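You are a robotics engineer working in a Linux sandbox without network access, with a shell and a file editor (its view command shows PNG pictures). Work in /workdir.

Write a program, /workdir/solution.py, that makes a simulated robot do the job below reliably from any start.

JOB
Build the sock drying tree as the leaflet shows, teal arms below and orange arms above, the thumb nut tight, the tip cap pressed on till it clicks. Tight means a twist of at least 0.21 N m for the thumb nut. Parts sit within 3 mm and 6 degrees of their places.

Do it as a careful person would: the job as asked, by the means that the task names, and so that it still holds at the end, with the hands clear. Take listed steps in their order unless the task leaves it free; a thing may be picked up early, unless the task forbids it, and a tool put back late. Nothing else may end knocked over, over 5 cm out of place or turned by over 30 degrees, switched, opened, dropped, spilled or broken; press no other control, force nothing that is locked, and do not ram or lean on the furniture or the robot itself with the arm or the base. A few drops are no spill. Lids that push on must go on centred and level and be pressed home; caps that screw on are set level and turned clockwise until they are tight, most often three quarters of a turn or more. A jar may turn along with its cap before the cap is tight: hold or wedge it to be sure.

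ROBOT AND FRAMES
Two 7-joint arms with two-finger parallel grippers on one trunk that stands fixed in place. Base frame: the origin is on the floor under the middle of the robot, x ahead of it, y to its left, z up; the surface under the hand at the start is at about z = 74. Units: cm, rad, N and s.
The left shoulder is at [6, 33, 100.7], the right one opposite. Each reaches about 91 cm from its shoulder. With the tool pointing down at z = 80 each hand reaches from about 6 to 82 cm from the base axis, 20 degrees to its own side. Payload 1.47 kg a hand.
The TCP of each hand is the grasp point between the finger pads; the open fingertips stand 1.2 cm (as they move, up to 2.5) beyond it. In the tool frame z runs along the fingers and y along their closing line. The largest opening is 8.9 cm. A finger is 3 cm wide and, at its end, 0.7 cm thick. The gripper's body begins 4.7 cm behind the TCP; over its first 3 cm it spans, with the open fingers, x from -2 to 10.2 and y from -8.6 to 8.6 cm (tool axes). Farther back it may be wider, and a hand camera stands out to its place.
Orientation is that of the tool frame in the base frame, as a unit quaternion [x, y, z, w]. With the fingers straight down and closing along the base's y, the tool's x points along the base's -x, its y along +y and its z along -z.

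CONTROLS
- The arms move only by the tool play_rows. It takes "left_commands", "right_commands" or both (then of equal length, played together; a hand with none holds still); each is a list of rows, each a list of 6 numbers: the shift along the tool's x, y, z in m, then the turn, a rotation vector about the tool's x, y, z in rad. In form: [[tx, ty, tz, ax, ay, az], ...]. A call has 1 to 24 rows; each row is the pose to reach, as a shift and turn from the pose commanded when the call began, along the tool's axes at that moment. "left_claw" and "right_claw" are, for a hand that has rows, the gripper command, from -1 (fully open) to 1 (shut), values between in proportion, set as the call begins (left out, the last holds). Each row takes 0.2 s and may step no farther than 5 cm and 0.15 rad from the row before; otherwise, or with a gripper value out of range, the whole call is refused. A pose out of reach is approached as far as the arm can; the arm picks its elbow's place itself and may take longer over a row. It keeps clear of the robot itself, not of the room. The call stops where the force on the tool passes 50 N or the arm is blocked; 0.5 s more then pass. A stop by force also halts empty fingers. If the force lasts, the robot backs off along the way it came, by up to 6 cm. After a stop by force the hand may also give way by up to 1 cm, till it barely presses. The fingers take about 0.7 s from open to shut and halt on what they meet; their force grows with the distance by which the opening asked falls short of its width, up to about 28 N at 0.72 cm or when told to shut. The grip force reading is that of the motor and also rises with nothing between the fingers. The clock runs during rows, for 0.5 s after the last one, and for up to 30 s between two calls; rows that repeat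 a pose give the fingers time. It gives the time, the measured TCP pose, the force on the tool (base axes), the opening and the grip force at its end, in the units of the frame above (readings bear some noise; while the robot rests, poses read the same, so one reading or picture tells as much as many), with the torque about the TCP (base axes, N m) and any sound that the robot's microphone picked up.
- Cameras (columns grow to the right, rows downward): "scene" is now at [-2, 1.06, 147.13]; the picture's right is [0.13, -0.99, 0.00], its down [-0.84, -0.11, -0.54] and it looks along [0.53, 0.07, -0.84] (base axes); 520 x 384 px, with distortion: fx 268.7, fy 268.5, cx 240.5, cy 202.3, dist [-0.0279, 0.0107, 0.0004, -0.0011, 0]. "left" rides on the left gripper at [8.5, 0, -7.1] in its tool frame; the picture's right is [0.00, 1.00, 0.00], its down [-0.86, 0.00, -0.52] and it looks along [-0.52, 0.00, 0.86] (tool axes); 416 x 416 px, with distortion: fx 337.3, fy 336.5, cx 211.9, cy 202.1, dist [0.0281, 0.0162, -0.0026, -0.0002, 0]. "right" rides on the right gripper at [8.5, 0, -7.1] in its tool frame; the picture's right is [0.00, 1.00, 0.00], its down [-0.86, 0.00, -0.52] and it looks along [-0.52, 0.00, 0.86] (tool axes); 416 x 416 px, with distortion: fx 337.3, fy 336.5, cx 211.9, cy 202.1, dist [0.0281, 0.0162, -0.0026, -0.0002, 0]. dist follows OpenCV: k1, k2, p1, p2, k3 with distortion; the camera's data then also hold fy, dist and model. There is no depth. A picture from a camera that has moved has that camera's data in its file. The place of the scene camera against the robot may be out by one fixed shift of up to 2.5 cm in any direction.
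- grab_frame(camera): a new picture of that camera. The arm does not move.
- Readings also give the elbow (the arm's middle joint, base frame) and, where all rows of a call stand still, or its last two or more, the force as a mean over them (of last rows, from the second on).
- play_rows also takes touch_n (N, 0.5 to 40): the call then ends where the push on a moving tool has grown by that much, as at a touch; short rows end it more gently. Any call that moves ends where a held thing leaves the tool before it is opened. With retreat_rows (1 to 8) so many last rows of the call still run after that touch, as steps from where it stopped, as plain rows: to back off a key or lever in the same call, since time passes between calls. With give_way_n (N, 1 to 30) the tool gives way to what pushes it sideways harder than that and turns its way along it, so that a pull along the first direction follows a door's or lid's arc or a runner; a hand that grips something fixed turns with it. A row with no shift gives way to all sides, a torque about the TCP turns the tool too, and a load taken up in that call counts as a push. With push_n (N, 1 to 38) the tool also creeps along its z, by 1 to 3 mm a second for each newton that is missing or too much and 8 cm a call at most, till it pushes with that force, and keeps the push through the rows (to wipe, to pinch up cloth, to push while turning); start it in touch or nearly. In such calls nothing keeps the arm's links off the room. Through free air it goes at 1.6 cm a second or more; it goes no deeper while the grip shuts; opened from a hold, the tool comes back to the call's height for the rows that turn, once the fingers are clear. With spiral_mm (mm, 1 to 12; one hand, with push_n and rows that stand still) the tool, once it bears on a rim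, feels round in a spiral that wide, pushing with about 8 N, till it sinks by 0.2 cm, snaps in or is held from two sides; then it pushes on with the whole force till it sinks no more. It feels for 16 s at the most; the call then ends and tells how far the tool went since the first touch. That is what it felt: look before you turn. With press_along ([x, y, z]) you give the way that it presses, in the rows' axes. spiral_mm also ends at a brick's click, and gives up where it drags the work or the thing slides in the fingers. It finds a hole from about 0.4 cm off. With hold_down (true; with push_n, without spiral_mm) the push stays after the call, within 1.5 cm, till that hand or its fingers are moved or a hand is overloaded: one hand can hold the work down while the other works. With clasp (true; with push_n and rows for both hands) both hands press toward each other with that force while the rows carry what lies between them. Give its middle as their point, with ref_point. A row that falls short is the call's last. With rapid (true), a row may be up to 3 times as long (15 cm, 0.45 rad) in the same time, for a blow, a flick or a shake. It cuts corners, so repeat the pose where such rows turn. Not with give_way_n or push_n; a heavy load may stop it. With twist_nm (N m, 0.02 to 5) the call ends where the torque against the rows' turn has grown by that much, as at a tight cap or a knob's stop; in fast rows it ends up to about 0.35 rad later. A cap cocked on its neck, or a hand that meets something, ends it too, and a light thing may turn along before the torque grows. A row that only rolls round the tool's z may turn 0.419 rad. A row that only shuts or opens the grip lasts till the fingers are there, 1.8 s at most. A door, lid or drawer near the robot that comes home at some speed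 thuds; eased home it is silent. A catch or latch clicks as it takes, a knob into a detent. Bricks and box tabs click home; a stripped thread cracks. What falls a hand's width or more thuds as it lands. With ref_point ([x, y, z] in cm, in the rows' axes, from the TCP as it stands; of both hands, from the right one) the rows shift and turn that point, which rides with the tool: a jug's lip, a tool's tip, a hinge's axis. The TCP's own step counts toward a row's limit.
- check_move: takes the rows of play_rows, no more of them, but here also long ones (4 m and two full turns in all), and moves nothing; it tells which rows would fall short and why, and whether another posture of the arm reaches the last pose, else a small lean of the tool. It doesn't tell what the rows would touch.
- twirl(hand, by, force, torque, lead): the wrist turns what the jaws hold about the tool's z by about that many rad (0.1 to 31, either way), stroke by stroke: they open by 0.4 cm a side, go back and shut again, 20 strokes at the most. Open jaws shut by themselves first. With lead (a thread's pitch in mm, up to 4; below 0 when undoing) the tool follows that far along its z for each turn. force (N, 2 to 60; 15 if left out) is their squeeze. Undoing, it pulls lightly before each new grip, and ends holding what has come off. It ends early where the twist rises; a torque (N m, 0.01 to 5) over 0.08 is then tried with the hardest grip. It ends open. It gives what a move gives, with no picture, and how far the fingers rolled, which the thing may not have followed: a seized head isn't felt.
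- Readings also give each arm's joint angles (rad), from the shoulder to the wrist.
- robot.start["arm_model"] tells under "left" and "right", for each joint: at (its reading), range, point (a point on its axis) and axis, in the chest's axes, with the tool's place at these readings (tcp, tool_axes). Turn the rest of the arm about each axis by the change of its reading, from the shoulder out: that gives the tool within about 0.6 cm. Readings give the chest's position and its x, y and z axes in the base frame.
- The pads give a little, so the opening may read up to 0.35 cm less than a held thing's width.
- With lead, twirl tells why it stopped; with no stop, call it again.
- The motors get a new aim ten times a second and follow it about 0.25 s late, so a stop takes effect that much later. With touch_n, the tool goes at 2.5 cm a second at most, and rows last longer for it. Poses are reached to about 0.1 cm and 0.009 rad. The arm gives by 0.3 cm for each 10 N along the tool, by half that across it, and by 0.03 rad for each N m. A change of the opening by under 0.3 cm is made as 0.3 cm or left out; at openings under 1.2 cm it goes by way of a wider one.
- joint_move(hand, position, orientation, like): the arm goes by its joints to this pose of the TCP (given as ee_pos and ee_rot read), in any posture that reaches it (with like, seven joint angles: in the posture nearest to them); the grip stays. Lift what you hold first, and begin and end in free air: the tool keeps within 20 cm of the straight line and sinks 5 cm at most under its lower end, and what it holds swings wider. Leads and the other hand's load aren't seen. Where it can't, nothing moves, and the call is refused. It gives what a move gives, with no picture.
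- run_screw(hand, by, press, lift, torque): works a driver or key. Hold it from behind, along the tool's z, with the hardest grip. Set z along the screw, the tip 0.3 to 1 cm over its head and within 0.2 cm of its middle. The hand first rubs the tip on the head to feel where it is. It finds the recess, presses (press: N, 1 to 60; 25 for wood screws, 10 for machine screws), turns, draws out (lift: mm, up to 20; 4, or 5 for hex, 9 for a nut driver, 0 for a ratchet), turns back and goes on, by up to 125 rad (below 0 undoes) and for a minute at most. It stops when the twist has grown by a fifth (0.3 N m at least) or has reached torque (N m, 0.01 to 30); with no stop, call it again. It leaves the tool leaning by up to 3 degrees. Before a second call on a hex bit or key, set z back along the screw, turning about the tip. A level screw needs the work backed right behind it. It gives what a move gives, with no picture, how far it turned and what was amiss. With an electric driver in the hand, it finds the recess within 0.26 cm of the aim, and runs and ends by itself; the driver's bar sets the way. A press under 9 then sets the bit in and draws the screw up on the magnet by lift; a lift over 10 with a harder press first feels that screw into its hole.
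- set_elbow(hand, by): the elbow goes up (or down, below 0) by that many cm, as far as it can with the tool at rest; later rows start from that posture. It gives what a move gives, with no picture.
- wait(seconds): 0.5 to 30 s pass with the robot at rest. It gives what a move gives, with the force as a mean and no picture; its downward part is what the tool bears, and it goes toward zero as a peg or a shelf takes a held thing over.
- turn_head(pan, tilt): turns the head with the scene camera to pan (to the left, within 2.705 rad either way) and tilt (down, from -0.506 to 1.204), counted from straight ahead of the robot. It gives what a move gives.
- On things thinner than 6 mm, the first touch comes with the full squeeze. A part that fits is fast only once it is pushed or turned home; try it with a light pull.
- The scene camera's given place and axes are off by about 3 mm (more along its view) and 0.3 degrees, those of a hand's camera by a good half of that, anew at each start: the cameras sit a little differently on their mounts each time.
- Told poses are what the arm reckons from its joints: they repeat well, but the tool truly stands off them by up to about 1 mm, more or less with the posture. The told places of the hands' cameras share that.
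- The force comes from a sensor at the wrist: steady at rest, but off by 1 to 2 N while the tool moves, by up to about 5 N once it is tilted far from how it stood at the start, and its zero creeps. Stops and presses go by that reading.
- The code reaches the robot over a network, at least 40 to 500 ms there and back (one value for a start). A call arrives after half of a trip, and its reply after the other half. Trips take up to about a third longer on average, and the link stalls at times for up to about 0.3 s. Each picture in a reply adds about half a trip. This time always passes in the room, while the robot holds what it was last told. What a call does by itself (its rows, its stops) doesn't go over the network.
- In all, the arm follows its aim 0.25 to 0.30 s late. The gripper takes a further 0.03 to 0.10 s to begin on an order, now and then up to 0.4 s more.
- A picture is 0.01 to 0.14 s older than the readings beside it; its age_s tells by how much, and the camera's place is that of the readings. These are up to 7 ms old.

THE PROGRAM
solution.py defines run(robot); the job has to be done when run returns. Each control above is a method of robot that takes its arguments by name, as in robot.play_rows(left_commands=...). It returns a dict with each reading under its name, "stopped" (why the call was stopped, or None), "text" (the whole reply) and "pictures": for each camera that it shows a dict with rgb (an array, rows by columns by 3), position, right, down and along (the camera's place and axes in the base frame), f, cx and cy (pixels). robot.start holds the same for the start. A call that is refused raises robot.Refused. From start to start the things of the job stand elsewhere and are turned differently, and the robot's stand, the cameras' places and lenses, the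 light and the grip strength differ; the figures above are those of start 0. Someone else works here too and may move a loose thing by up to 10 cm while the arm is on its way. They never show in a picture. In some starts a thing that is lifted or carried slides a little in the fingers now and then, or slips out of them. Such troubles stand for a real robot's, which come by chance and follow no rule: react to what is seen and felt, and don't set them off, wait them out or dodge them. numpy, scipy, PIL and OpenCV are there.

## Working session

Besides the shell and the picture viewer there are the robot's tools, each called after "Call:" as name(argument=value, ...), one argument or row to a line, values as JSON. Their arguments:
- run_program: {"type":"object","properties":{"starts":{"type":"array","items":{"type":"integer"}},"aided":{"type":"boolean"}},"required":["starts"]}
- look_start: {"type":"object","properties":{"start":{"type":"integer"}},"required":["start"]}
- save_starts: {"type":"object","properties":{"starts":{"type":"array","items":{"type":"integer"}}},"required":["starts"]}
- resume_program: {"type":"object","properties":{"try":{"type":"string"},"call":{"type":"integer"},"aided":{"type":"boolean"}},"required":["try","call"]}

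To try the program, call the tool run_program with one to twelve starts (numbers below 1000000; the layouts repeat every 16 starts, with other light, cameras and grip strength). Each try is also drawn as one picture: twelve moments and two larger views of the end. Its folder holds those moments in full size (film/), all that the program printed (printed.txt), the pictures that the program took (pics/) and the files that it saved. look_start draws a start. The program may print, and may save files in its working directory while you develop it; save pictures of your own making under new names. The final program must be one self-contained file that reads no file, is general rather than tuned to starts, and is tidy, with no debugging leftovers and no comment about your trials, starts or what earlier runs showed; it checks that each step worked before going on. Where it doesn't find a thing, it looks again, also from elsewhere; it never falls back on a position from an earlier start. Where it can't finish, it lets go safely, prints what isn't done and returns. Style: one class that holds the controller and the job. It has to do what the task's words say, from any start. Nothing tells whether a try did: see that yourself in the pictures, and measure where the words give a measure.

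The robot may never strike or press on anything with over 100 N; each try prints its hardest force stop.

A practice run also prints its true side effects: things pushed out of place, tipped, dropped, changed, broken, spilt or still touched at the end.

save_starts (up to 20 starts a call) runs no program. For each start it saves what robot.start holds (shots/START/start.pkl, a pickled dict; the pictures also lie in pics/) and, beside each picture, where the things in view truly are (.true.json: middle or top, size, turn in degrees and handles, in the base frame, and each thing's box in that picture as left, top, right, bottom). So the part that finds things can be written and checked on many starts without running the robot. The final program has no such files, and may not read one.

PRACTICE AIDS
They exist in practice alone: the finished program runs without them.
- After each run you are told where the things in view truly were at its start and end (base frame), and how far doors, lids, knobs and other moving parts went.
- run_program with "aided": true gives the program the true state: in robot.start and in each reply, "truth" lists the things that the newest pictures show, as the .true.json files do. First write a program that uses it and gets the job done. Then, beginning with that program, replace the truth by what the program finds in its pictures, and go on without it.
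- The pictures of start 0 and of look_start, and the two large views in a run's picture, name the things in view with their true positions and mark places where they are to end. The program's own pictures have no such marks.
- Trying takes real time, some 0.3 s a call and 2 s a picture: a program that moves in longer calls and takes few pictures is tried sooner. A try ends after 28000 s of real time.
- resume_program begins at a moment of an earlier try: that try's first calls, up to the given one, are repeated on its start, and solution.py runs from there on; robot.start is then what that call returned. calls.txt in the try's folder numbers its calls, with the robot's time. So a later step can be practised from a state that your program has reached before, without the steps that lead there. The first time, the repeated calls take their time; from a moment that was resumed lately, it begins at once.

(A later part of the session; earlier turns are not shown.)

View /workdir/runs/063_start188/film.png

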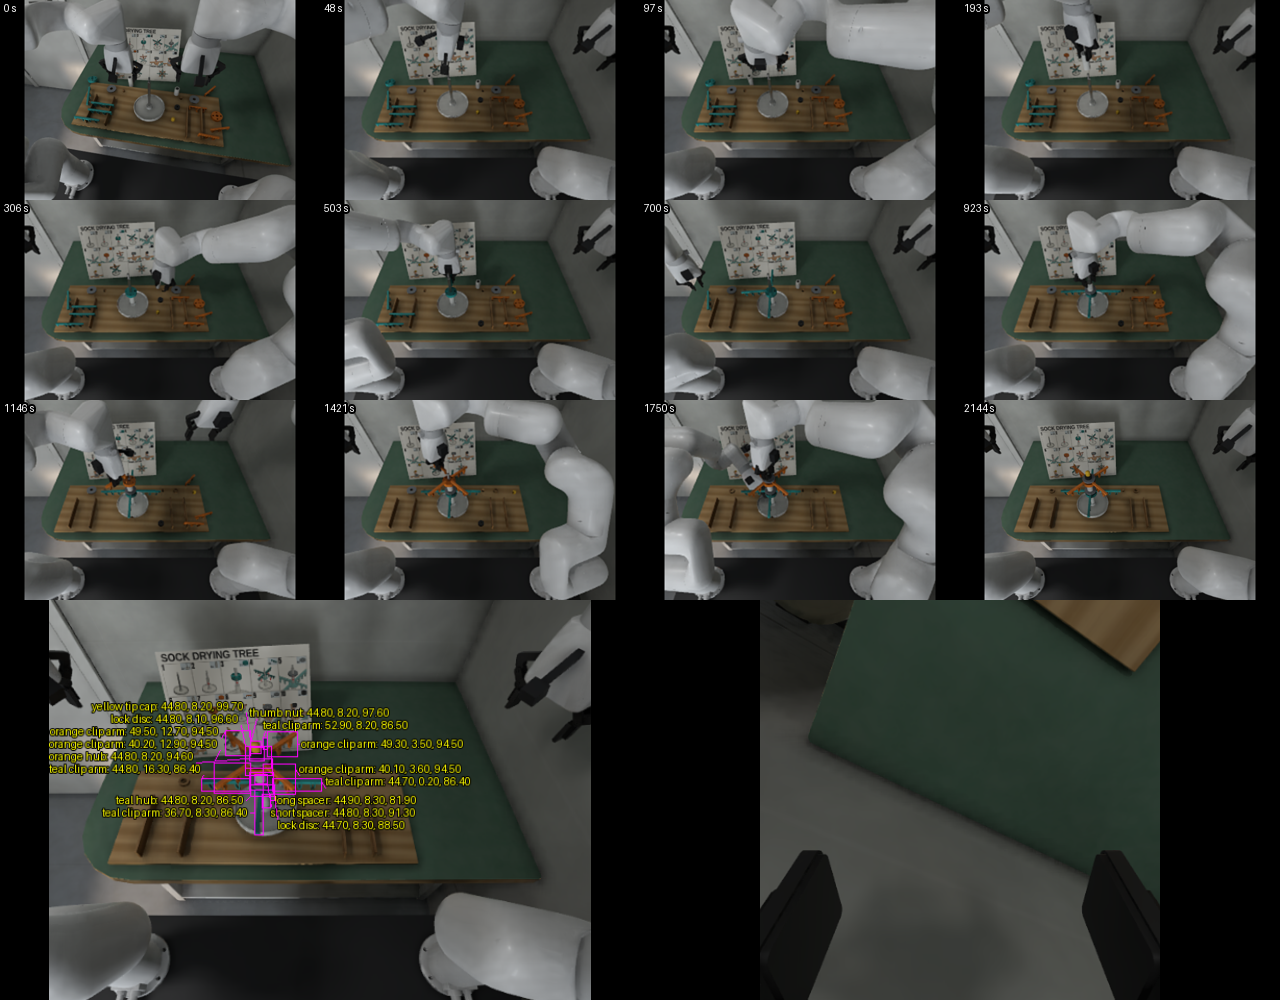

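```bash
cd /workdir && sed -n 1825,2160p solution.py
```

```text
    def hands_by_nearness(self):
        return sorted(SIDE, key=lambda hand: np.linalg.norm(self.aim[hand][:3, 3] - self.stand[:3, 3]))

    def arms(self):
        """The fitted arms, the lower ones first."""
        return [part for part in self.fitted() if part.shape.kind == "arm"]

    def seat_of(self, arm, lead):
        """The arm's seat; that of an upper arm is turned anticlockwise by lead degrees."""
        return self.stand @ spin(Z, lead * (arm.shape.colour == "orange")) @ arm.seat

    def sideways(self, lead=0.0):
        """How far the middle of each fitted arm lies to the left of its seat, judged by its tip, where that shows nearly twice as large."""
        return np.array([0.55 * apply(inverse(self.seat_of(arm, lead)) @ arm.pose, X * arm.shape.length)[1] for arm in self.arms()])

    def measure_arms(self):
        """Measures the fitted arms from above, and gives those of the top four that aren't there any more.

        Once there are upper arms, the foot is taken to have turned by as much as the lower ones have, less their hub's play
        unless the nut has just been turned with the foot free.
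        """
        hand, arms, before, gone = self.hands_by_nearness()[0], self.arms(), self.sideways(), []
        self.park(OTHER[hand])
        self.set_gap(hand, WIDEST)
        target = np.array([*self.stand[:2, 3], arms[-1].pose[2, 3]])
        views = [self.view_of(hand, target, 34, SIDE[hand] * heading, 18) for heading in (20, 110)]
        views = [view for view in views if view is not None]
        if not views or not self.track_stand(views):
            self.follow_stand(hand)
        for arm in arms[::-1] if views else []:
            guesses = [arm.pose @ spin(Z, a) for a in (0, -3, 3, -6, 6, -9, 9, -12)]
            result = best_fit(views, arm.shape, guesses, [0.1, 0.1, 0.1, 1, 3, 3], self.screens(arm))
            filled, seen, _ = coverage(views, [evidence(view, arm.shape.colour, []) for view in views], arm.shape, result.pose)
            if result.match > 0.5:
                arm.pose = result.pose
            elif seen > 2 and filled < 0.5 and arm.name == arms[-1].name:
                gone.append(arm)
        if len(arms) > 4:
            radius = np.linalg.norm(self.middle(arms[0])[:2] - self.stand[:2, 3])
            turned = math.degrees(np.median((self.sideways() - before)[:4]) / radius)
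            play, self.foot_free = 0 if self.foot_free else HUB_PLAY, False
            self.stand = self.stand @ spin(Z, turned - np.clip(turned, -play, play))
        return gone

    def straighten(self, lead, limit=0.2):
        """Nips the arms until they point straight out, the upper ones lead degrees anticlockwise of that; gives those that are gone."""
        gone = self.measure_arms()
        for attempt in range(9):
            errors = self.sideways(lead)
            if gone or abs(errors[-4:].mean()) < 0.09 and np.abs(errors).max() < limit + 0.01 * attempt:
                break
            arm = self.arms()[np.abs(errors).argmax()]
            self.nip(arm, self.seat_of(arm, lead), np.abs(errors).max())
            gone = self.measure_arms()
        return gone

    def nip(self, arm, seat, error):
        """Turns a fitted arm, which lies so far to one side, into line with its seat by shutting the fingers on it."""
        arm.pose = seat @ spin(Y, math.degrees(step_between(seat, arm.pose)[4]))
        plan = self.plan(arm, [seat])
        if plan is not None:
            plan.gap += 2 * error
            self.park(OTHER[plan.hand])
            self.set_gap(plan.hand, plan.gap)
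            tool = arm.pose @ plan.grasp.tool
            if self.travel(plan.hand, tool @ pose(-Z * 5)) and self.close_on(plan.hand, tool, plan):
                self.set_gap(plan.hand, plan.gap)
                self.back_off(plan.hand)
            else:
                arm.misses.append((plan.hand, tool))
            self.set_gap(plan.hand, WIDEST)

    def reach_top(self, level, gap):
        """Takes a hand, pointing straight down with this opening, to this height on the pole's axis; gives that hand."""
        options = [pose([*self.stand[:2, 3], level], turn(Z, heading) @ DOWN) for heading in range(0, 360, 30)]
        for hand in self.hands_by_nearness():
            self.park(OTHER[hand])
            self.set_gap(hand, gap)
            postures = [self.easy_posture(hand, pose(Z * 3) @ t) for t in options]
            for _, k in sorted((strain(q), k) for k, q in enumerate(postures) if q is not None):
                if self.travel(hand, pose(Z * 3) @ options[k]) and self.trim(hand, options[k]):
                    return hand
        raise RuntimeError("the top of the pole is out of reach")

    def wrist_room(self, hand):
        """How far the wrist may roll anticlockwise and clockwise."""
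        joints = self.joints(hand)
        tool, _, axes = self.forward(hand, joints)
        angle = joints[6] * np.sign(axes[6] @ tool[:3, 2])
        return -2.6 - angle, 2.6 - angle

    def twist(self, hand):
        return self.reply[hand + "_wrist_torque"][2]

    def foot_holds(self, hand):
        """Tool poses, the best first, with the shut fingertips 2 cm over the foot's tray, clear of the tree and of a hand that turns the nut."""
        balls, options = hand_balls(0), []
        swing = placed([drum(13, POLE_TOP, 60)], self.stand)
        world, obstacles = self.world(hand), stack(self.ground[2:] + self.things()[len(STAND.solids):] + swing)
        for heading, aside, slant, roll in itertools.product(range(15, 166, 15), (-30, 0, 30), (45, 55), range(-135, 136, 45)):
            side = self.stand @ spin(Z, SIDE[hand] * heading)
            touch = side @ pose(turn(Z, aside) @ [4.5, 0, TRAY_FLOOR], turn(Y, slant) @ DOWN @ turn(Z, roll)) @ pose(-Z * fingertip(0))
            placed_balls = moved(balls, touch)
            hover = pose(Z * (self.stand[2, 3] + TRAY_FLOOR + 2 - (placed_balls[:, 2] - placed_balls[:, 3]).min())) @ touch
            ways = [pose(-Z * 1.6) @ hover, *(hover @ pose(-Z * back) for back in (0, 2.5, 5, 7.5, 10))]
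            if clearance(moved(balls, ways[0]), world) > 0.35 and (room := min(clearance(moved(balls, t), obstacles) for t in ways)) > 1:
                postures = [self.easy_posture(hand, t) for t in (ways[0], ways[-1])]
                if all(q is not None and q[3] < 2.6 and clearance(self.arm_balls(hand, q), world) > 2 for q in postures):
                    options.append((strain(postures[0]) - min(room, 2.5) + 0.02 * slant, hover))
        return [hover for _, hover in sorted(options, key=lambda option: option[0])]

    def hold_foot(self, hand):
        """Presses the foot down on the board, so that it can't turn along with the nut; tells whether it does.

        The arm gives outward under the load, so the push leans toward the shoulder.
        """
        self.set_gap(hand, 0)
        inward = unit((apply(self.chest, self.model[hand]["point"][0]) - self.stand[:3, 3]) * [1, 1, 0])
        for hover in self.foot_holds(hand)[:8]:
            if self.travel(hand, hover @ pose(-Z * 10)) and self.follow(hand, straight(self.aim[hand], hover, 2.0)):
                zero, way = self.force(hand), unit(0.45 * inward - Z)
                self.shift(hand, -Z * 2.4, 0.25, touch_n=4)
                self.play(hand, [self.aim[hand]] * 6, push_n=float(10 - zero @ way), hold_down=True, press_along=(way @ hover[:3, :3]).tolist())
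                if self.force(hand)[2] > zero[2] + 5:
                    return True
                self.free_foot(hand)
        self.park(hand)
        return False

    def free_foot(self, hand):
        self.shift(hand, Z * 2.4, 1.0)
        self.line(hand, self.aim[hand] @ pose(-Z * 10), 2.0)
        self.park(hand)

    def reach_nut(self, nut, above=0.0):
        """Sets a hand's open fingers round the nut, which is so far above its seat, and holds the foot with the other; gives the first."""
        hand = self.reach_top((self.stand @ nut.seat)[2, 3] + above + fingertip(nut.shape.width) - 0.35, NUT_GAP)
        self.foot_free = not self.hold_foot(OTHER[hand])
        return hand

    def leave_nut(self, hand):
        """Takes this hand away from the nut, and the other from the foot."""
        self.back_off(hand)
        if not self.foot_free:
            self.free_foot(OTHER[hand])

    def run_down(self, nut, above):
        """Turns the nut, which sits on its thread so far above its seat, down until it is snug. That lifts the drooping arms level."""
        hand = self.reach_nut(nut, above)
        end, stops = self.aim[hand][2, 3] - above, 0
        for _ in range(14):
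            self.roll(hand, self.wrist_room(hand)[0])
            self.set_gap(hand, 0)
            left = max(0, self.aim[hand][2, 3] - end)
            self.roll(hand, self.wrist_room(hand)[1], min(THREAD_PITCH, left), twist_nm=0.1)
            stops = stops + 1 if self.reply["stopped"] else 0
            self.set_gap(hand, NUT_GAP)
            if left < 0.13 * stops:
                break
        for arm in self.arms():
            arm.pose = pose(arm.pose[:3, 3], turn(Z, heading_of(arm.pose)))
        self.leave_nut(hand)

    def turn_tight(self, nut):
        """Turns the snug nut slowly until it bears more than the twist asked for."""
        hand = self.reach_nut(nut)
        for attempt in range(8):
            self.roll(hand, self.wrist_room(hand)[0] + 1 + 0.25 * attempt)
            self.set_gap(hand, 0)
            self.send(hand, [[0, 0, 0, 0, 0, 0.08 * k] for k in range(1, 22)], twist_nm=TIGHT)
            self.set_gap(hand, NUT_GAP)
            self.twist_borne = self.try_twist(hand)
            self.set_gap(hand, NUT_GAP)
            if self.twist_borne > TIGHT + 0.035:
                break
        self.leave_nut(hand)

    def slacken(self, nut):
        hand = self.reach_nut(nut)
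        self.roll(hand, self.wrist_room(hand)[0] + 2.6)
        self.set_gap(hand, 0)
        self.send(hand, [[0, 0, 0, 0, 0, -0.11 * k] for k in range(1, 22)])
        self.twist_borne = 0.0
        self.set_gap(hand, NUT_GAP)
        self.leave_nut(hand)

    def tighten(self, nut):
        """Tightens the snug nut. It takes the upper arms along, so they are set straight first and measured afterwards."""
        self.straighten(LATE_DRAG, 0.15)
        self.turn_tight(nut)
        self.measure_arms()

    def true_up(self, nut, limit):
        """Undoes the nut and tightens it anew if an arm was last measured farther out of line than the limit."""
        for _ in range(2):
            if np.abs(self.sideways()).max() > limit:
                self.slacken(nut)
                self.straighten(EARLY_DRAG + LATE_DRAG)
                self.run_down(nut, 0)
                self.tighten(nut)

    def try_twist(self, hand):
        """Grips and turns little by little; gives the most twist that the nut bore."""
        zero, twists = self.twist(hand), [0.0]
        self.set_gap(hand, 0)
        while len(twists) < 16 and max(twists) < TIGHT + 0.045:
            self.roll(hand, 0.025 if twists[-1] > TIGHT - 0.09 else 0.04)
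            twists.append(self.twist(hand) - zero)
        return max(twists)

    def press_home(self, cap):
        """Presses the cap, which sits on the stud, with shut fingertips until it clicks; tells whether it is still there."""
        hand = self.reach_top((self.stand @ cap.seat)[2, 3] + cap.shape.height / 2 + fingertip(0) + 0.9, 0)
        self.shift(hand, -Z * 1.5, 0.15, touch_n=3)
        for force in (12, 20, 28, 38, 38):
            if self.clicks == 0:
                self.play(hand, [self.aim[hand]] * 8, push_n=force, give_way_n=2)
        self.play(hand, [self.aim[hand]] * 8, push_n=1, give_way_n=2)
        self.shift(hand, Z * 4, 1.0)
        return self.confirm(hand, cap)

    # --------------------------------------------------------------------- job

    def choose(self, name):
        """The loose part of this name to take next: first one that is caught in the tree, then one on its side, which needs the most room there."""
        def known():
            return [part for part in self.loose() if part.name == name and part.pose is not None]

        if self.missing() or not known():
            self.look_again()
        return min(known(), default=None, key=lambda part: (self.middle(part)[2] < BOARD_TOP + 9, len(part.misses) // 2, abs(part.pose[2, 2]) > 0.7,
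                                                           np.linalg.norm(self.middle(part) - self.stand[:3, 3])))

    def make_room(self, part):
        """Moves aside a loose part that lies next to this one."""
        middle = self.middle(part)
        others = [other for other in self.loose() if other is not part and other.pose is not None]
        for other in sorted(others, key=lambda other: np.linalg.norm(self.middle(other) - middle))[:2]:
            views = other.pose is not None and np.linalg.norm(self.middle(other) - middle) < 12 and self.inspect(other)
            if views and self.set_aside(other, views):
                return

    def clear_shadow(self):
        """Moves the parts that would lie under the arms out to where a hand can get at them."""
        spans = (0, 14.5), (45, 10.5), (90, 14.5), (135, 10.5)
        arms = stack([placed([block([-reach, -0.5, -5], [reach, 0.5, 10])], self.stand @ spin(Z, a))[0] for a, reach in spans])
        for part in self.loose():
            if part.name != "teal arm" and part.pose is not None and clearance(np.array([[*self.middle(part), 2.0]]), arms) < 4:
                views = self.inspect(part)
                if views:
                    self.set_aside(part, views)

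    def in_place(self, part):
        """Tells whether a part that counts as loose sits at a seat after all. A nut on its thread is turned down first."""
        if part.seat is None:
            return False
        seat = self.stand @ part.seat
        above = part.pose[2, 3] - seat[2, 3]
        if part.shape.kind == "nut" and self.on_pole(part.pose) and above < THREAD_LENGTH + 0.3:
            self.run_down(part, max(0, above))
            return self.confirm(self.hands_by_nearness()[0], part)
        return any(sits_at(part.pose, t) for t in self.seats(part) if apart(t, seat)[0] < 1)

    def add(self, name):
        """Puts a part of this name in its place in the tree."""
        for _ in range(14):
            part = self.choose(name)
            views = part and self.inspect(part)
            if views and (self.in_place(part) or (plan := self.fetch(part, views)) and self.install(plan.hand, part, plan.seat)):
                part.fitted = True
                return part
        raise RuntimeError(f"the {name} could not be fitted")

    def add_cap(self, nut):
        """Sets the cap on, makes sure that no arm was pushed aside in fetching it, and presses it home."""
        cap = self.parts[-1]
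        for _ in range(3):
            if not cap.fitted:
                self.clicks = 0
                self.add(cap.name)
                self.measure_arms()
                self.true_up(nut, 0.28)
            cap.fitted = self.press_home(cap)
            if cap.fitted and self.clicks:
                return

    def add_arms(self, colour):
        """Fills the four sockets of a hub with the arms of its colour."""
        for _ in range(4):
            while sum(arm.shape.colour == colour for arm in self.arms()) < 4:
                self.add(colour + " arm")
            gone = self.straighten(EARLY_DRAG + LATE_DRAG)
            if not gone:
                return
            for arm in gone:
                arm.fitted, arm.pose = False, None
        raise RuntimeError(f"the {colour} arms do not stay in their hub")

    def build(self):
        self.survey()
        self.add("long spacer")
        self.add("teal hub")
        self.clear_shadow()
        self.add_arms("teal")
        self.add("lock disc")
        self.add("short spacer")
        self.add("orange hub")
        self.add_arms("orange")
        self.add("lock disc")
        nut = self.add("thumb nut")
        self.tighten(nut)
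        self.true_up(nut, 0.24)
        self.add_cap(nut)

    def finish(self):
        """Lets go of anything still held, takes the hands away and tells what isn't done."""
        for hand in SIDE:
            if self.holds(hand):
                self.put_down(hand)
        for hand in SIDE:
            self.park(hand)
        undone = STEPS[len(self.fitted()):]
        if self.twist_borne < TIGHT:
            undone.append("tightening the thumb nut")
        if "tip cap" not in undone and not self.clicks:
            undone.append("clicking the tip cap home")
        print("Not done: " + ", ".join(undone) if undone else "The tree is built.")


def run(robot):
    tree = SockTree(robot)
    try:
        tree.build()
    except Exception as trouble:
        print(f"Stopped: {trouble}")
    tree.finish()
```

Call:
run_program(
  starts=[189,190,191,1001,2345,7782,15551,40404,123459,500010,777773,999998],
)

```text
start 189: the program ran to its end; ended at 1818 s after 791 calls; force stops 0; side effects: none; picture: runs/064_start189/film.png
truly, at the start (base frame, cm): long spacer middle [57.6, 4.6, 75.4], turned 91.0 degrees; teal hub middle [51.2, 33.0, 75.7], turned 129.0 degrees; teal clip arm middle [27.3, 18.3, 77.5], turned 90.0 degrees; teal clip arm middle [31.8, 18.3, 77.5], turned 90.0 degrees; teal clip arm middle [38.0, 27.9, 77.3], turned 89.0 degrees; teal clip arm middle [40.8, 18.3, 77.5], turned 90.0 degrees; lock disc middle [49.3, 17.7, 76.3], turned -90.0 degrees; short spacer middle [57.8, -4.0, 75.4], turned -94.0 degrees; orange hub middle [56.7, -42.3, 75.4], turned 100.0 degrees; orange clip arm middle [45.4, -48.7, 75.7], turned -133.0 degrees; orange clip arm middle [26.9, -30.3, 77.5], turned -68.0 degrees; orange clip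 arm middle [31.5, -38.2, 76.9], turned -176.0 degrees; orange clip arm middle [40.3, -35.1, 77.5], turned 102.0 degrees; lock disc middle [49.3, -31.3, 76.3], turned -90.0 degrees; thumb nut middle [39.6, -19.2, 75.9], turned 64.0 degrees; yellow tip cap middle [44.7, -22.6, 76.2], turned -179.0 degrees
truly, at the end (base frame, cm): long spacer middle [39.7, -6.8, 81.9], turned -103.0 degrees; teal hub middle [39.8, -6.8, 86.5], turned 180.0 degrees; teal clip arm middle [31.7, -6.7, 86.4], turned 180.0 degrees; teal clip arm middle [39.9, 1.3, 86.4], turned 89.0 degrees; teal clip arm middle [39.7, -14.8, 86.4], turned -90.0 degrees; teal clip arm middle [47.9, -6.9, 86.5], turned -1.0 degrees; lock disc middle [39.7, -6.7, 96.6], turned -176.0 degrees; short spacer middle [39.7, -6.8, 91.3], turned 134.0 degrees; orange hub middle [39.7, -6.8, 94.6], turned -180.0 degrees; orange clip arm middle [44.4, -2.2, 94.5], turned 45.0 degrees; orange clip arm middle [44.4, -11.5, 94.5], turned -45.0 degrees; orange clip arm middle [35.2, -2.1, 94.5], turned 134.0 degrees; orange clip arm middle [35.0, -11.4, 94.5], turned -136.0 degrees; lock disc middle [39.7, -6.8, 88.5], turned 89.0 degrees; thumb nut middle [39.7, -6.8, 97.6], turned 164.0 degrees; yellow tip cap middle [39.7, -6.8, 99.7], turned 122.0 degrees
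The tree is built.

start 190: the program ran to its end; ended at 1477 s after 797 calls; force stops 0; side effects: none; picture: runs/064_start190/film.png
truly, at the start (base frame, cm): long spacer middle [60.7, 11.2, 77.7], turned 154.0 degrees; teal hub middle [46.8, 49.4, 75.5], turned 173.0 degrees; teal clip arm middle [32.3, 33.3, 77.5], turned 90.0 degrees; teal clip arm middle [36.8, 33.3, 77.5], turned 90.0 degrees; teal clip arm middle [44.4, 37.1, 77.3], turned 133.0 degrees; teal clip arm middle [59.5, 49.7, 75.7], turned 97.0 degrees; lock disc middle [54.3, 32.7, 76.3], turned -90.0 degrees; short spacer middle [61.2, 3.5, 76.5], turned -137.0 degrees; orange hub middle [58.3, -30.1, 76.0], turned 70.0 degrees; orange clip arm middle [46.2, -31.6, 75.7], turned -13.0 degrees; orange clip arm middle [36.8, -15.3, 77.5], turned -90.0 degrees; orange clip arm middle [61.9, -13.5, 75.7], turned -94.0 degrees; orange clip arm middle [45.1, -16.6, 77.5], turned 80.0 degrees; lock disc middle [54.3, -16.3, 76.3], turned -90.0 degrees; thumb nut middle [35.6, 22.7, 75.9], turned 8.0 degrees; yellow tip cap middle [39.0, -3.5, 76.2], turned 37.0 degrees
truly, at the end (base frame, cm): long spacer middle [44.7, 8.4, 81.9], turned -79.0 degrees; teal hub middle [44.7, 8.3, 86.5], turned 0.0 degrees; teal clip arm middle [44.7, 16.4, 86.4], turned 90.0 degrees; teal clip arm middle [52.8, 8.2, 86.4], turned 0.0 degrees; teal clip arm middle [44.6, 0.2, 86.4], turned -90.0 degrees; teal clip arm middle [36.6, 8.4, 86.4], turned 180.0 degrees; lock disc middle [44.7, 8.2, 88.5], turned 13.0 degrees; short spacer middle [44.7, 8.3, 91.3], turned -179.0 degrees; orange hub middle [44.7, 8.3, 94.6], turned -89.0 degrees; orange clip arm middle [40.0, 12.9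, 94.5], turned 136.0 degrees; orange clip arm middle [49.4, 3.7, 94.5], turned -45.0 degrees; orange clip arm middle [49.3, 13.0, 94.5], turned 46.0 degrees; orange clip arm middle [40.1, 3.6, 94.5], turned -134.0 degrees; lock disc middle [44.7, 8.3, 96.6], turned -40.0 degrees; thumb nut middle [44.7, 8.3, 97.6], turned -73.0 degrees; yellow tip cap middle [44.7, 8.3, 99.7], turned 101.0 degrees
The tree is built.

start 191: the program ran to its end; ended at 1765 s after 992 calls; force stops 0; side effects: none; picture: runs/064_start191/film.png
truly, at the start (base frame, cm): long spacer middle [59.3, 26.9, 77.7], turned 41.0 degrees; teal hub middle [53.2, 31.3, 76.0], turned 0.0 degrees; teal clip arm middle [27.3, 23.3, 77.5], turned 90.0 degrees; teal clip arm middle [31.1, 32.3, 76.9], turned 5.0 degrees; teal clip arm middle [36.3, 23.3, 77.5], turned 90.0 degrees; teal clip arm middle [40.8, 23.3, 77.5], turned 90.0 degrees; lock disc middle [49.3, 22.7, 76.3], turned -90.0 degrees; short spacer middle [51.1, 1.0, 77.7], turned -177.0 degrees; orange hub middle [57.5, -33.5, 74.8], turned -97.0 degrees; orange clip arm middle [27.3, -25.3, 77.5], turned -90.0 degrees; orange clip arm middle [40.2, -34.6, 76.9], turned -167.0 degrees; orange clip arm middle [47.1, -42.6, 75.7], turned -11.0 degrees; orange clip arm middle [40.8, -25.3, 77.5], turned -90.0 degrees; lock disc middle [49.3, -26.3, 76.3], turned -90.0 degrees; thumb nut middle [37.5, -16.6, 75.9], turned 23.0 degrees; yellow tip cap middle [24.9, 3.8, 76.2], turned -94.0 degrees
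truly, at the end (base frame, cm): long spacer middle [39.7, -1.9, 81.9], turned 137.0 degrees; teal hub middle [39.7, -1.8, 86.5], turned 90.0 degrees; teal clip arm middle [31.6, -1.7, 86.4], turned 179.0 degrees; teal clip arm middle [39.6, -9.9, 86.4], turned -91.0 degrees; teal clip arm middle [39.7, 6.2, 86.4], turned 89.0 degrees; teal clip arm middle [47.7, -1.9, 86.4], turned -1.0 degrees; lock disc middle [39.6, -1.9, 88.5], turned 12.0 degrees; short spacer middle [39.7, -1.8, 91.3], turned -62.0 degrees; orange hub middle [39.7, -1.9, 94.6], turned 3.0 degrees; orange clip arm middle [44.3, -6.5, 94.5], turned -46.0 degrees; orange clip arm middle [35.1, -6.5, 94.5], turned -136.0 degrees; orange clip arm middle [34.9, 2.6, 94.5], turned 136.0 degrees; orange clip arm middle [44.2, 2.9, 94.5], turned 46.0 degrees; lock disc middle [39.7, -1.9, 96.6], turned -59.0 degrees; thumb nut middle [39.7, -1.9, 97.6], turned -52.0 degrees; yellow tip cap middle [39.7, -1.9, 99.7], turned -93.0 degrees
The tree is built.

start 1001: the program ran to its end; ended at 1827 s after 976 calls; force stops 0; side effects: none; picture: runs/064_start1001/film.png
truly, at the start (base frame, cm): long spacer middle [67.3, -9.2, 77.7], turned 179.0 degrees; teal hub middle [59.5, 40.4, 76.0], turned -5.0 degrees; teal clip arm middle [37.8, 28.3, 77.5], turned 111.0 degrees; teal clip arm middle [47.6, 41.1, 76.9], turned 148.0 degrees; teal clip arm middle [65.4, 43.8, 75.7], turned 90.0 degrees; teal clip arm middle [50.8, 28.3, 77.5], turned 90.0 degrees; lock disc middle [59.3, 27.7, 76.3], turned -90.0 degrees; short spacer middle [62.9, 11.9, 77.7], turned -99.0 degrees; orange hub middle [61.4, -28.5, 76.0], turned 8.0 degrees; orange clip arm middle [37.3,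 -20.3, 77.5], turned -90.0 degrees; orange clip arm middle [41.8, -20.3, 77.5], turned -90.0 degrees; orange clip arm middle [48.6, -28.0, 76.9], turned 170.0 degrees; orange clip arm middle [60.9, -39.7, 75.7], turned 5.0 degrees; lock disc middle [59.3, -21.3, 76.3], turned -90.0 degrees; thumb nut middle [35.6, -1.1, 75.9], turned 120.0 degrees; yellow tip cap middle [40.7, -11.1, 76.2], turned -76.0 degrees
truly, at the end (base frame, cm): long spacer middle [49.8, 3.3, 81.9], turned -26.0 degrees; teal hub middle [49.8, 3.2, 86.5], turned 0.0 degrees; teal clip arm middle [49.7, -4.8, 86.4], turned -90.0 degrees; teal clip arm middle [41.7, 3.3, 86.4], turned 180.0 degrees; teal clip arm middle [49.8, 11.3, 86.5], turned 90.0 degrees; lock disc middle [49.7, 3.2, 88.5], turned -74.0 degrees; short spacer middle [49.7, 3.2, 91.3], turned 128.0 degrees; orange hub middle [49.8, 3.2, 94.6], turned -180.0 degrees; orange clip arm middle [54.4, -1.4, 94.5], turned -45.0 degrees; orange clip arm middle [45.1, -1.4, 94.5], turned -135.0 degrees; orange clip arm middle [45.1, 7.9, 94.5], turned 135.0 degrees; orange clip arm middle [54.4, 7.9, 94.5], turned 45.0 degrees; lock disc middle [49.7, 3.3, 96.6], turned -114.0 degrees; thumb nut middle [49.8, 3.3, 97.6], turned -104.0 degrees; yellow tip cap middle [49.8, 3.3, 99.7], turned -17.0 degrees
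The tree is built.

start 2345: the program ran to its end; ended at 1696 s after 802 calls; force stops 0; side effects: none; picture: runs/064_start2345/film.png
truly, at the start (base frame, cm): long spacer middle [67.3, -9.2, 77.7], turned 179.0 degrees; teal hub middle [59.5, 40.4, 76.0], turned -5.0 degrees; teal clip arm middle [37.8, 28.3, 77.5], turned 111.0 degrees; teal clip arm middle [47.6, 41.1, 76.9], turned 148.0 degrees; teal clip arm middle [65.4, 43.8, 75.7], turned 90.0 degrees; teal clip arm middle [50.8, 28.3, 77.5], turned 90.0 degrees; lock disc middle [59.3, 27.7, 76.3], turned -90.0 degrees; short spacer middle [62.9, 11.9, 77.7], turned -99.0 degrees; orange hub middle [61.4, -28.5, 76.0], turned 8.0 degrees; orange clip arm middle [37.3, -20.3, 77.5], turned -90.0 degrees; orange clip arm middle [41.8, -20.3, 77.5], turned -90.0 degrees; orange clip arm middle [48.6, -28.0, 76.9], turned 170.0 degrees; orange clip arm middle [60.9, -39.7, 75.7], turned 5.0 degrees; lock disc middle [59.3, -21.3, 76.3], turned -90.0 degrees; thumb nut middle [35.6, -1.1, 75.9], turned 120.0 degrees; yellow tip cap middle [40.7, -11.1, 76.2], turned -76.0 degrees
truly, at the end (base frame, cm): long spacer middle [49.7, 3.2, 81.9], turned -25.0 degrees; teal hub middle [49.7, 3.2, 86.5], turned 0.0 degrees; teal clip arm middle [49.7, -4.8, 86.4], turned -90.0 degrees; teal clip arm middle [49.8, 11.3, 86.4], turned 90.0 degrees; teal clip arm middle [41.7, 3.2, 86.4], turned 180.0 degrees; teal clip arm middle [57.8, 3.2, 86.4], turned 0.0 degrees; lock disc middle [49.7, 3.2, 88.5], turned 14.0 degrees; short spacer middle [49.7, 3.3, 91.3], turned 134.0 degrees; orange hub middle [49.7, 3.2, 94.6], turned 180.0 degrees; orange clip arm middle [54.4,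 -1.4, 94.5], turned -45.0 degrees; orange clip arm middle [45.1, -1.4, 94.5], turned -135.0 degrees; orange clip arm middle [45.1, 7.9, 94.5], turned 135.0 degrees; orange clip arm middle [54.4, 7.9, 94.5], turned 45.0 degrees; lock disc middle [49.8, 3.2, 96.6], turned -114.0 degrees; thumb nut middle [49.7, 3.2, 97.6], turned -147.0 degrees; yellow tip cap middle [49.7, 3.2, 99.7], turned -15.0 degrees
The tree is built.

start 7782: the program ran to its end; ended at 1825 s after 859 calls; force stops 0; side effects: none; picture: runs/064_start7782/film.png
truly, at the start (base frame, cm): long spacer middle [53.4, 20.9, 78.9], turned 151.0 degrees; teal hub middle [49.6, 40.0, 76.0], turned -93.0 degrees; teal clip arm middle [26.7, 34.0, 77.6], turned -80.0 degrees; teal clip arm middle [37.6, 37.8, 76.9], turned -179.0 degrees; teal clip arm middle [36.3, 28.3, 77.5], turned 90.0 degrees; teal clip arm middle [40.8, 28.3, 77.5], turned 90.0 degrees; lock disc middle [49.3, 27.7, 76.3], turned -90.0 degrees; short spacer middle [58.2, 0.3, 75.4], turned 96.0 degrees; orange hub middle [54.9, -35.6, 75.7], turned -124.0 degrees; orange clip arm middle [27.3, -20.3, 77.5], turned -90.0 degrees; orange clip arm middle [31.8, -20.3, 77.5], turned -90.0 degrees; orange clip arm middle [27.6, -31.1, 76.9], turned -150.0 degrees; orange clip arm middle [44.6, -18.5, 76.9], turned -89.0 degrees; lock disc middle [49.3, -21.3, 76.3], turned -90.0 degrees; thumb nut middle [26.8, 8.4, 75.9], turned 153.0 degrees; yellow tip cap middle [21.5, 22.2, 75.0], turned -107.0 degrees
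truly, at the end (base frame, cm): long spacer middle [39.7, 3.2, 81.9], turned -103.0 degrees; teal hub middle [39.7, 3.2, 86.5], turned 0.0 degrees; teal clip arm middle [31.7, 3.2, 86.4], turned 180.0 degrees; teal clip arm middle [39.7, -4.8, 86.4], turned -90.0 degrees; teal clip arm middle [39.7, 11.3, 86.4], turned 90.0 degrees; teal clip arm middle [47.8, 3.2, 86.4], turned 0.0 degrees; lock disc middle [39.7, 3.2, 88.5], turned -1.0 degrees; short spacer middle [39.7, 3.2, 91.3], turned -166.0 degrees; orange hub middle [39.7, 3.2, 94.6], turned -89.0 degrees; orange clip arm middle [44.4, 7.9, 94.5], turned 45.0 degrees; orange clip arm middle [44.4, -1.4, 94.5], turned -44.0 degrees; orange clip arm middle [35.1, 7.9, 94.5], turned 135.0 degrees; orange clip arm middle [35.1, -1.4, 94.5], turned -135.0 degrees; lock disc middle [39.8, 3.2, 96.6], turned -25.0 degrees; thumb nut middle [39.8, 3.2, 97.6], turned 147.0 degrees; yellow tip cap middle [39.8, 3.2, 99.7], turned 161.0 degrees
The tree is built.

start 15551: the program ran to its end; ended at 1439 s after 763 calls; force stops 0; side effects: none; picture: runs/064_start15551/film.png
truly, at the start (base frame, cm): long spacer middle [59.3, 26.9, 77.7], turned 41.0 degrees; teal hub middle [53.2, 31.3, 76.0], turned 0.0 degrees; teal clip arm middle [27.3, 23.3, 77.5], turned 90.0 degrees; teal clip arm middle [31.1, 32.3, 76.9], turned 5.0 degrees; teal clip arm middle [36.3, 23.3, 77.5], turned 90.0 degrees; teal clip arm middle [40.8, 23.3, 77.5], turned 90.0 degrees; lock disc middle [49.3, 22.7, 76.3], turned -90.0 degrees; short spacer middle [51.1, 1.0, 77.7], turned -177.0 degrees; orange hub middle [57.5, -33.5, 74.8], turned -97.0 degrees; orange clip arm middle [27.3, -25.3, 77.5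], turned -90.0 degrees; orange clip arm middle [40.2, -34.6, 76.9], turned -167.0 degrees; orange clip arm middle [47.1, -42.6, 75.7], turned -11.0 degrees; orange clip arm middle [40.8, -25.3, 77.5], turned -90.0 degrees; lock disc middle [49.3, -26.3, 76.3], turned -90.0 degrees; thumb nut middle [37.5, -16.6, 75.9], turned 23.0 degrees; yellow tip cap middle [24.9, 3.8, 76.2], turned -94.0 degrees
truly, at the end (base frame, cm): long spacer middle [39.8, -1.8, 81.9], turned 128.0 degrees; teal hub middle [39.8, -1.8, 86.5], turned 90.0 degrees; teal clip arm middle [31.7, -1.8, 86.4], turned -180.0 degrees; teal clip arm middle [39.9, -9.9, 86.4], turned -90.0 degrees; teal clip arm middle [39.8, 6.3, 86.4], turned 90.0 degrees; teal clip arm middle [47.9, -1.8, 86.4], turned 0.0 degrees; lock disc middle [39.8, -1.7, 88.5], turned 13.0 degrees; short spacer middle [39.7, -1.8, 91.3], turned 13.0 degrees; orange hub middle [39.7, -1.8, 94.6], turned 0.0 degrees; orange clip arm middle [44.4, -6.4, 94.5], turned -45.0 degrees; orange clip arm middle [35.1, -6.5, 94.5], turned -135.0 degrees; orange clip arm middle [35.0, 2.8, 94.5], turned 136.0 degrees; orange clip arm middle [44.3, 2.9, 94.5], turned 45.0 degrees; lock disc middle [39.8, -1.8, 96.6], turned -129.0 degrees; thumb nut middle [39.8, -1.8, 97.6], turned 73.0 degrees; yellow tip cap middle [39.8, -1.8, 99.7], turned -124.0 degrees
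The tree is built.

start 40404: the program ran to its end; ended at 1383 s after 785 calls; force stops 0; side effects: none; picture: runs/064_start40404/film.png
truly, at the start (base frame, cm): long spacer middle [66.2, -7.1, 77.7], turned -31.0 degrees; teal hub middle [47.1, 37.5, 75.9], turned -82.0 degrees; teal clip arm middle [37.3, 23.3, 77.5], turned 90.0 degrees; teal clip arm middle [41.8, 23.3, 77.5], turned 90.0 degrees; teal clip arm middle [46.3, 23.3, 77.5], turned 90.0 degrees; teal clip arm middle [50.8, 23.3, 77.5], turned 90.0 degrees; lock disc middle [59.3, 22.7, 76.3], turned -90.0 degrees; short spacer middle [66.9, 0.4, 76.5], turned -127.0 degrees; orange hub middle [55.8, -36.2, 76.0], turned -149.0 degrees; orange clip arm middle [37.3, -25.3, 77.5], turned -90.0 degrees; orange clip arm middle [41.8, -25.3, 77.5], turned -90.0 degrees; orange clip arm middle [46.3, -25.3, 77.5], turned -90.0 degrees; orange clip arm middle [50.8, -25.3, 77.5], turned -90.0 degrees; lock disc middle [59.3, -26.3, 76.3], turned -90.0 degrees; thumb nut middle [35.2, -3.5, 75.9], turned -6.0 degrees; yellow tip cap middle [35.0, 5.0, 76.2], turned 171.0 degrees
truly, at the end (base frame, cm): long spacer middle [49.9, -1.8, 81.9], turned 105.0 degrees; teal hub middle [49.8, -1.7, 86.5], turned 0.0 degrees; teal clip arm middle [41.7, -1.8, 86.4], turned -180.0 degrees; teal clip arm middle [49.8, 6.3, 86.5], turned 90.0 degrees; teal clip arm middle [49.8, -9.8, 86.4], turned -90.0 degrees; teal clip arm middle [57.9, -1.8, 86.4], turned -1.0 degrees; lock disc middle [49.9, -1.8, 96.6], turned -87.0 degrees; short spacer middle [49.9, -1.8, 91.3], turned 84.0 degrees; orange hub middle [49.8, -1.8, 94.6], turned 0.0 degrees; orange clip arm middle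 [45.2, 2.9, 94.5], turned 134.0 degrees; orange clip arm middle [54.4, -6.5, 94.5], turned -46.0 degrees; orange clip arm middle [45.1, -6.4, 94.5], turned -136.0 degrees; orange clip arm middle [54.5, 2.7, 94.5], turned 44.0 degrees; lock disc middle [49.8, -1.8, 88.5], turned 58.0 degrees; thumb nut middle [49.8, -1.8, 97.6], turned 32.0 degrees; yellow tip cap middle [49.8, -1.8, 99.7], turned -111.0 degrees
The tree is built.

start 123459: the program ran to its end; ended at 1715 s after 988 calls; force stops 0; side effects: none; picture: runs/064_start123459/film.png
truly, at the start (base frame, cm): long spacer middle [61.1, 5.4, 77.7], turned -167.0 degrees; teal hub middle [35.3, 45.1, 76.0], turned 27.0 degrees; teal clip arm middle [32.3, 33.3, 77.5], turned 90.0 degrees; teal clip arm middle [36.8, 33.3, 77.5], turned 90.0 degrees; teal clip arm middle [51.5, 48.0, 76.6], turned 107.0 degrees; teal clip arm middle [45.8, 33.3, 77.5], turned 90.0 degrees; lock disc middle [54.3, 32.7, 76.3], turned -90.0 degrees; short spacer middle [51.8, -7.3, 77.7], turned 126.0 degrees; orange hub middle [54.0, -29.1, 76.0], turned -111.0 degrees; orange clip arm middle [34.9, -26.2, 76.9], turned 41.0 degrees; orange clip arm middle [34.1, -18.6, 76.9], turned -177.0 degrees; orange clip arm middle [47.0, -22.3, 76.9], turned 0.0 degrees; orange clip arm middle [45.8, -15.4, 77.5], turned -90.0 degrees; lock disc middle [54.3, -16.3, 76.3], turned -90.0 degrees; thumb nut middle [42.8, -3.3, 75.9], turned 170.0 degrees; yellow tip cap middle [30.9, 13.0, 76.2], turned 49.0 degrees
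truly, at the end (base frame, cm): long spacer middle [44.8, 8.3, 81.9], turned -43.0 degrees; teal hub middle [44.8, 8.3, 86.5], turned -89.0 degrees; teal clip arm middle [36.8, 8.3, 86.4], turned 179.0 degrees; teal clip arm middle [44.7, 16.4, 86.4], turned 91.0 degrees; teal clip arm middle [44.9, 0.2, 86.4], turned -90.0 degrees; teal clip arm middle [52.9, 8.5, 86.4], turned 1.0 degrees; lock disc middle [44.9, 8.3, 88.5], turned 15.0 degrees; short spacer middle [44.9, 8.4, 91.3], turned -126.0 degrees; orange hub middle [44.8, 8.3, 94.6], turned 91.0 degrees; orange clip arm middle [40.1, 12.8, 94.5], turned 136.0 degrees; orange clip arm middle [40.3, 3.6, 94.5], turned -134.0 degrees; orange clip arm middle [49.5, 3.7, 94.5], turned -45.0 degrees; orange clip arm middle [49.5, 12.9, 94.5], turned 44.0 degrees; lock disc middle [44.8, 8.2, 96.6], turned -130.0 degrees; thumb nut middle [44.8, 8.3, 97.6], turned 86.0 degrees; yellow tip cap middle [44.8, 8.3, 99.7], turned 114.0 degrees
The tree is built.

start 500010: the program ran to its end; ended at 1725 s after 953 calls; force stops 0; side effects: none; picture: runs/064_start500010/film.png
truly, at the start (base frame, cm): long spacer middle [55.4, 20.9, 77.7], turned 79.0 degrees; teal hub middle [38.8, 41.3, 76.0], turned 80.0 degrees; teal clip arm middle [27.3, 28.3, 77.5], turned 90.0 degrees; teal clip arm middle [31.8, 28.3, 77.5], turned 90.0 degrees; teal clip arm middle [52.2, 39.3, 76.9], turned 99.0 degrees; teal clip arm middle [40.8, 28.3, 77.5], turned 90.0 degrees; lock disc middle [49.3, 27.7, 76.3], turned -90.0 degrees; short spacer middle [57.0, -2.0, 75.4], turned 88.0 degrees; orange hub middle [45.0, -37.5, 75.6], turned 171.0 degrees; orange clip arm middle [36.5, -19.8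, 77.5], turned -96.0 degrees; orange clip arm middle [56.5, -28.8, 75.7], turned -106.0 degrees; orange clip arm middle [36.0, -35.3, 76.8], turned -130.0 degrees; orange clip arm middle [27.3, -21.2, 77.5], turned 93.0 degrees; lock disc middle [49.3, -21.3, 76.3], turned -90.0 degrees; thumb nut middle [23.0, 0.0, 75.4], turned 146.0 degrees; yellow tip cap middle [28.4, 10.5, 76.2], turned -122.0 degrees
truly, at the end (base frame, cm): long spacer middle [39.9, 3.2, 81.9], turned 171.0 degrees; teal hub middle [39.7, 3.2, 86.5], turned 0.0 degrees; teal clip arm middle [31.7, 3.3, 86.4], turned 180.0 degrees; teal clip arm middle [39.8, 11.3, 86.4], turned 90.0 degrees; teal clip arm middle [39.7, -4.8, 86.4], turned -90.0 degrees; teal clip arm middle [47.8, 3.1, 86.4], turned -1.0 degrees; lock disc middle [39.7, 3.3, 96.6], turned 170.0 degrees; short spacer middle [39.8, 3.2, 91.3], turned -75.0 degrees; orange hub middle [39.8, 3.2, 94.6], turned 0.0 degrees; orange clip arm middle [44.4, 7.8, 94.5], turned 44.0 degrees; orange clip arm middle [35.1, -1.4, 94.5], turned -136.0 degrees; orange clip arm middle [44.4, -1.5, 94.5], turned -45.0 degrees; orange clip arm middle [35.1, 7.8, 94.5], turned 135.0 degrees; lock disc middle [39.7, 3.3, 88.5], turned 75.0 degrees; thumb nut middle [39.8, 3.3, 97.6], turned -29.0 degrees; yellow tip cap middle [39.8, 3.3, 99.7], turned -93.0 degrees
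The tree is built.

start 777773: the program ran to its end; ended at 1582 s after 809 calls; force stops 0; side effects: none; picture: runs/064_start777773/film.png
truly, at the start (base frame, cm): long spacer middle [57.6, 4.6, 75.4], turned 91.0 degrees; teal hub middle [51.2, 33.1, 75.7], turned 129.0 degrees; teal clip arm middle [27.3, 18.3, 77.5], turned 90.0 degrees; teal clip arm middle [31.8, 18.3, 77.5], turned 90.0 degrees; teal clip arm middle [38.0, 27.9, 77.3], turned 89.0 degrees; teal clip arm middle [40.8, 18.3, 77.5], turned 90.0 degrees; lock disc middle [49.3, 17.7, 76.3], turned -90.0 degrees; short spacer middle [57.8, -4.0, 75.4], turned -94.0 degrees; orange hub middle [56.8, -42.3, 75.4], turned 100.0 degrees; orange clip arm middle [45.4, -48.7, 75.7], turned -133.0 degrees; orange clip arm middle [27.0, -30.3, 77.5], turned -67.0 degrees; orange clip arm middle [31.5, -38.2, 76.9], turned -176.0 degrees; orange clip arm middle [40.3, -35.1, 77.5], turned 102.0 degrees; lock disc middle [49.3, -31.3, 76.3], turned -90.0 degrees; thumb nut middle [39.6, -19.2, 75.9], turned 65.0 degrees; yellow tip cap middle [44.7, -22.6, 76.2], turned -178.0 degrees
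truly, at the end (base frame, cm): long spacer middle [39.8, -6.7, 81.9], turned -104.0 degrees; teal hub middle [39.7, -6.8, 86.5], turned -180.0 degrees; teal clip arm middle [31.7, -6.8, 86.4], turned -180.0 degrees; teal clip arm middle [39.7, 1.3, 86.4], turned 90.0 degrees; teal clip arm middle [39.8, -14.9, 86.4], turned -90.0 degrees; teal clip arm middle [47.8, -6.8, 86.4], turned 0.0 degrees; lock disc middle [39.8, -6.8, 88.5], turned 14.0 degrees; short spacer middle [39.8, -6.8, 91.3], turned 134.0 degrees; orange hub middle [39.7, -6.8, 94.6], turned -180.0 degrees; orange clip arm middle [35.1, -2.1, 94.5], turned 135.0 degrees; orange clip arm middle [44.4, -11.4, 94.5], turned -45.0 degrees; orange clip arm middle [35.1, -11.4, 94.5], turned -135.0 degrees; orange clip arm middle [44.4, -2.1, 94.5], turned 45.0 degrees; lock disc middle [39.8, -6.9, 96.6], turned -145.0 degrees; thumb nut middle [39.8, -6.8, 97.6], turned 177.0 degrees; yellow tip cap middle [39.8, -6.8, 99.7], turned 2.0 degrees
The tree is built.

start 999998: the program ran to its end; ended at 1483 s after 841 calls; force stops 0; side effects: none; picture: runs/064_start999998/film.png
truly, at the start (base frame, cm): long spacer middle [60.7, 11.2, 77.7], turned 154.0 degrees; teal hub middle [46.8, 49.4, 75.5], turned 173.0 degrees; teal clip arm middle [32.3, 33.3, 77.5], turned 90.0 degrees; teal clip arm middle [36.8, 33.3, 77.5], turned 90.0 degrees; teal clip arm middle [44.4, 37.1, 77.3], turned 133.0 degrees; teal clip arm middle [59.5, 49.7, 75.7], turned 97.0 degrees; lock disc middle [54.3, 32.7, 76.3], turned -90.0 degrees; short spacer middle [61.2, 3.5, 76.5], turned -137.0 degrees; orange hub middle [58.3, -30.1, 76.0], turned 70.0 degrees; orange clip arm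 middle [46.2, -31.6, 75.7], turned -13.0 degrees; orange clip arm middle [36.8, -15.3, 77.5], turned -90.0 degrees; orange clip arm middle [61.9, -13.5, 75.7], turned -94.0 degrees; orange clip arm middle [45.1, -16.6, 77.5], turned 80.0 degrees; lock disc middle [54.3, -16.3, 76.3], turned -90.0 degrees; thumb nut middle [35.6, 22.7, 75.9], turned 8.0 degrees; yellow tip cap middle [39.0, -3.5, 76.2], turned 37.0 degrees
truly, at the end (base frame, cm): long spacer middle [44.8, 8.2, 81.9], turned -82.0 degrees; teal hub middle [44.8, 8.2, 86.5], turned -180.0 degrees; teal clip arm middle [44.7, 16.3, 86.4], turned 90.0 degrees; teal clip arm middle [52.8, 8.3, 86.4], turned 0.0 degrees; teal clip arm middle [44.7, 0.1, 86.5], turned -90.0 degrees; teal clip arm middle [36.7, 8.3, 86.4], turned 179.0 degrees; lock disc middle [44.7, 8.1, 96.6], turned 169.0 degrees; short spacer middle [44.8, 8.3, 91.3], turned 180.0 degrees; orange hub middle [44.7, 8.2, 94.6], turned -90.0 degrees; orange clip arm middle [40.1, 12.9, 94.5], turned 135.0 degrees; orange clip arm middle [49.3, 3.6, 94.5], turned -46.0 degrees; orange clip arm middle [49.3, 12.9, 94.5], turned 45.0 degrees; orange clip arm middle [40.0, 3.6, 94.5], turned -135.0 degrees; lock disc middle [44.7, 8.2, 88.5], turned -76.0 degrees; thumb nut middle [44.7, 8.2, 97.6], turned -88.0 degrees; yellow tip cap middle [44.7, 8.2, 99.7], turned 84.0 degrees
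The tree is built.
```

```bash
cd /workdir && cat t77.py t100.py; ls runs/064_start1001/pics | grep png | tail -14; for s in 191 1001 123459 500010 15551 2345; do echo $s $(ls runs/064_start$s/pics | grep -c png) scene: $(ls runs/064_start$s/pics | grep 'scene.png' | tr '\n' ' '); done; cmp solution.py final_063.py && cmp solution.py runs/064_start1001/solution.py && echo same
```

```text
from data import *
import sys
fs=sorted(glob.glob(f'runs/{sys.argv[1]}/pics/*.png'),key=lambda f:int(f.split('/')[-1].split('_')[0]))[int(sys.argv[2]):int(sys.argv[3])]
ims=[]
for f in fs:
    im=np.ascontiguousarray(cv2.resize(cv2.imread(f),(200,200),interpolation=cv2.INTER_AREA)[::-1,::-1]); im=(255*(im/255)**.75).astype(np.uint8)
    cv2.putText(im,f.split('/')[-1][:-7],(2,195),0,.6,(0,255,255),2); ims.append(im)
sheet(ims,W=2000)
from t84 import *
import sys
run=sys.argv[1]; cal=calib(run); st=cal['stand']; print(st[:3,3])
ns=sorted(nums(run,'left')+nums(run,'right')); out=[]
scr=[s for nm,k in (('long spacer',0),('teal hub',1),('lock disc',6),('short spacer',7),('orange hub',8),('lock disc',13),('thumb nut',14)) for s in placed(SHAPES[nm].solids,st@pose(Z*(LEVELS[k]+SHAPES[nm].height/2)))]
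for n in ns[-int(sys.argv[2]):]:
    v=pv(run,n,cal)
    r=fit([v],STAND,st,[0.2, 0.2, 0.03, 0.01, 0.01, 0.01], (9, 6, 4, 3, 2, 1.5),scr); res=[]
    base=r.pose if r.match>.55 and r.count>80 else st
    for col,lv in (('teal',2),('orange',9)):
        sh=SHAPES[col+' arm']
        for k in range(4):
            seat=base@pose(Z*LEVELS[lv])@SHAPES[col+' hub'].sockets[k]@pose(-Z*.8)
            q=best_fit([v],sh,[seat@spin(Z,a) for a in (0,3,-3,6,-6)],[0.1,0.1,0.03,1,.5,3],scr)
            m=apply(inverse(seat)@q.pose,sh.solids[0].frame[:3,3])[1]
            res.append(f'{m:5.2f}({step_between(seat,q.pose)[5]*57.3:3.0f})' if q.match>.65 and q.count>50 else '    -     ')
    print(n,v.hand[0],v.frame[:3,3].round(0),(base[:2,3]-st[:2,3]).round(2),' '.join(res))
852_right.png
858_right.png
865_right.png
873_left.png
878_left.png
886_right.png
895_right.png
951_right.png
955_right.png
959_right.png
988_right.png
991_right.png
995_right.png
998_right.png
191 164 scene: 000_scene.png 012_scene.png
1001 184 scene: 000_scene.png 012_scene.png
123459 186 scene: 000_scene.png 012_scene.png
500010 175 scene: 000_scene.png 012_scene.png
15551 137 scene: 000_scene.png 014_scene.png
2345 143 scene: 000_scene.png 012_scene.png
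same
```

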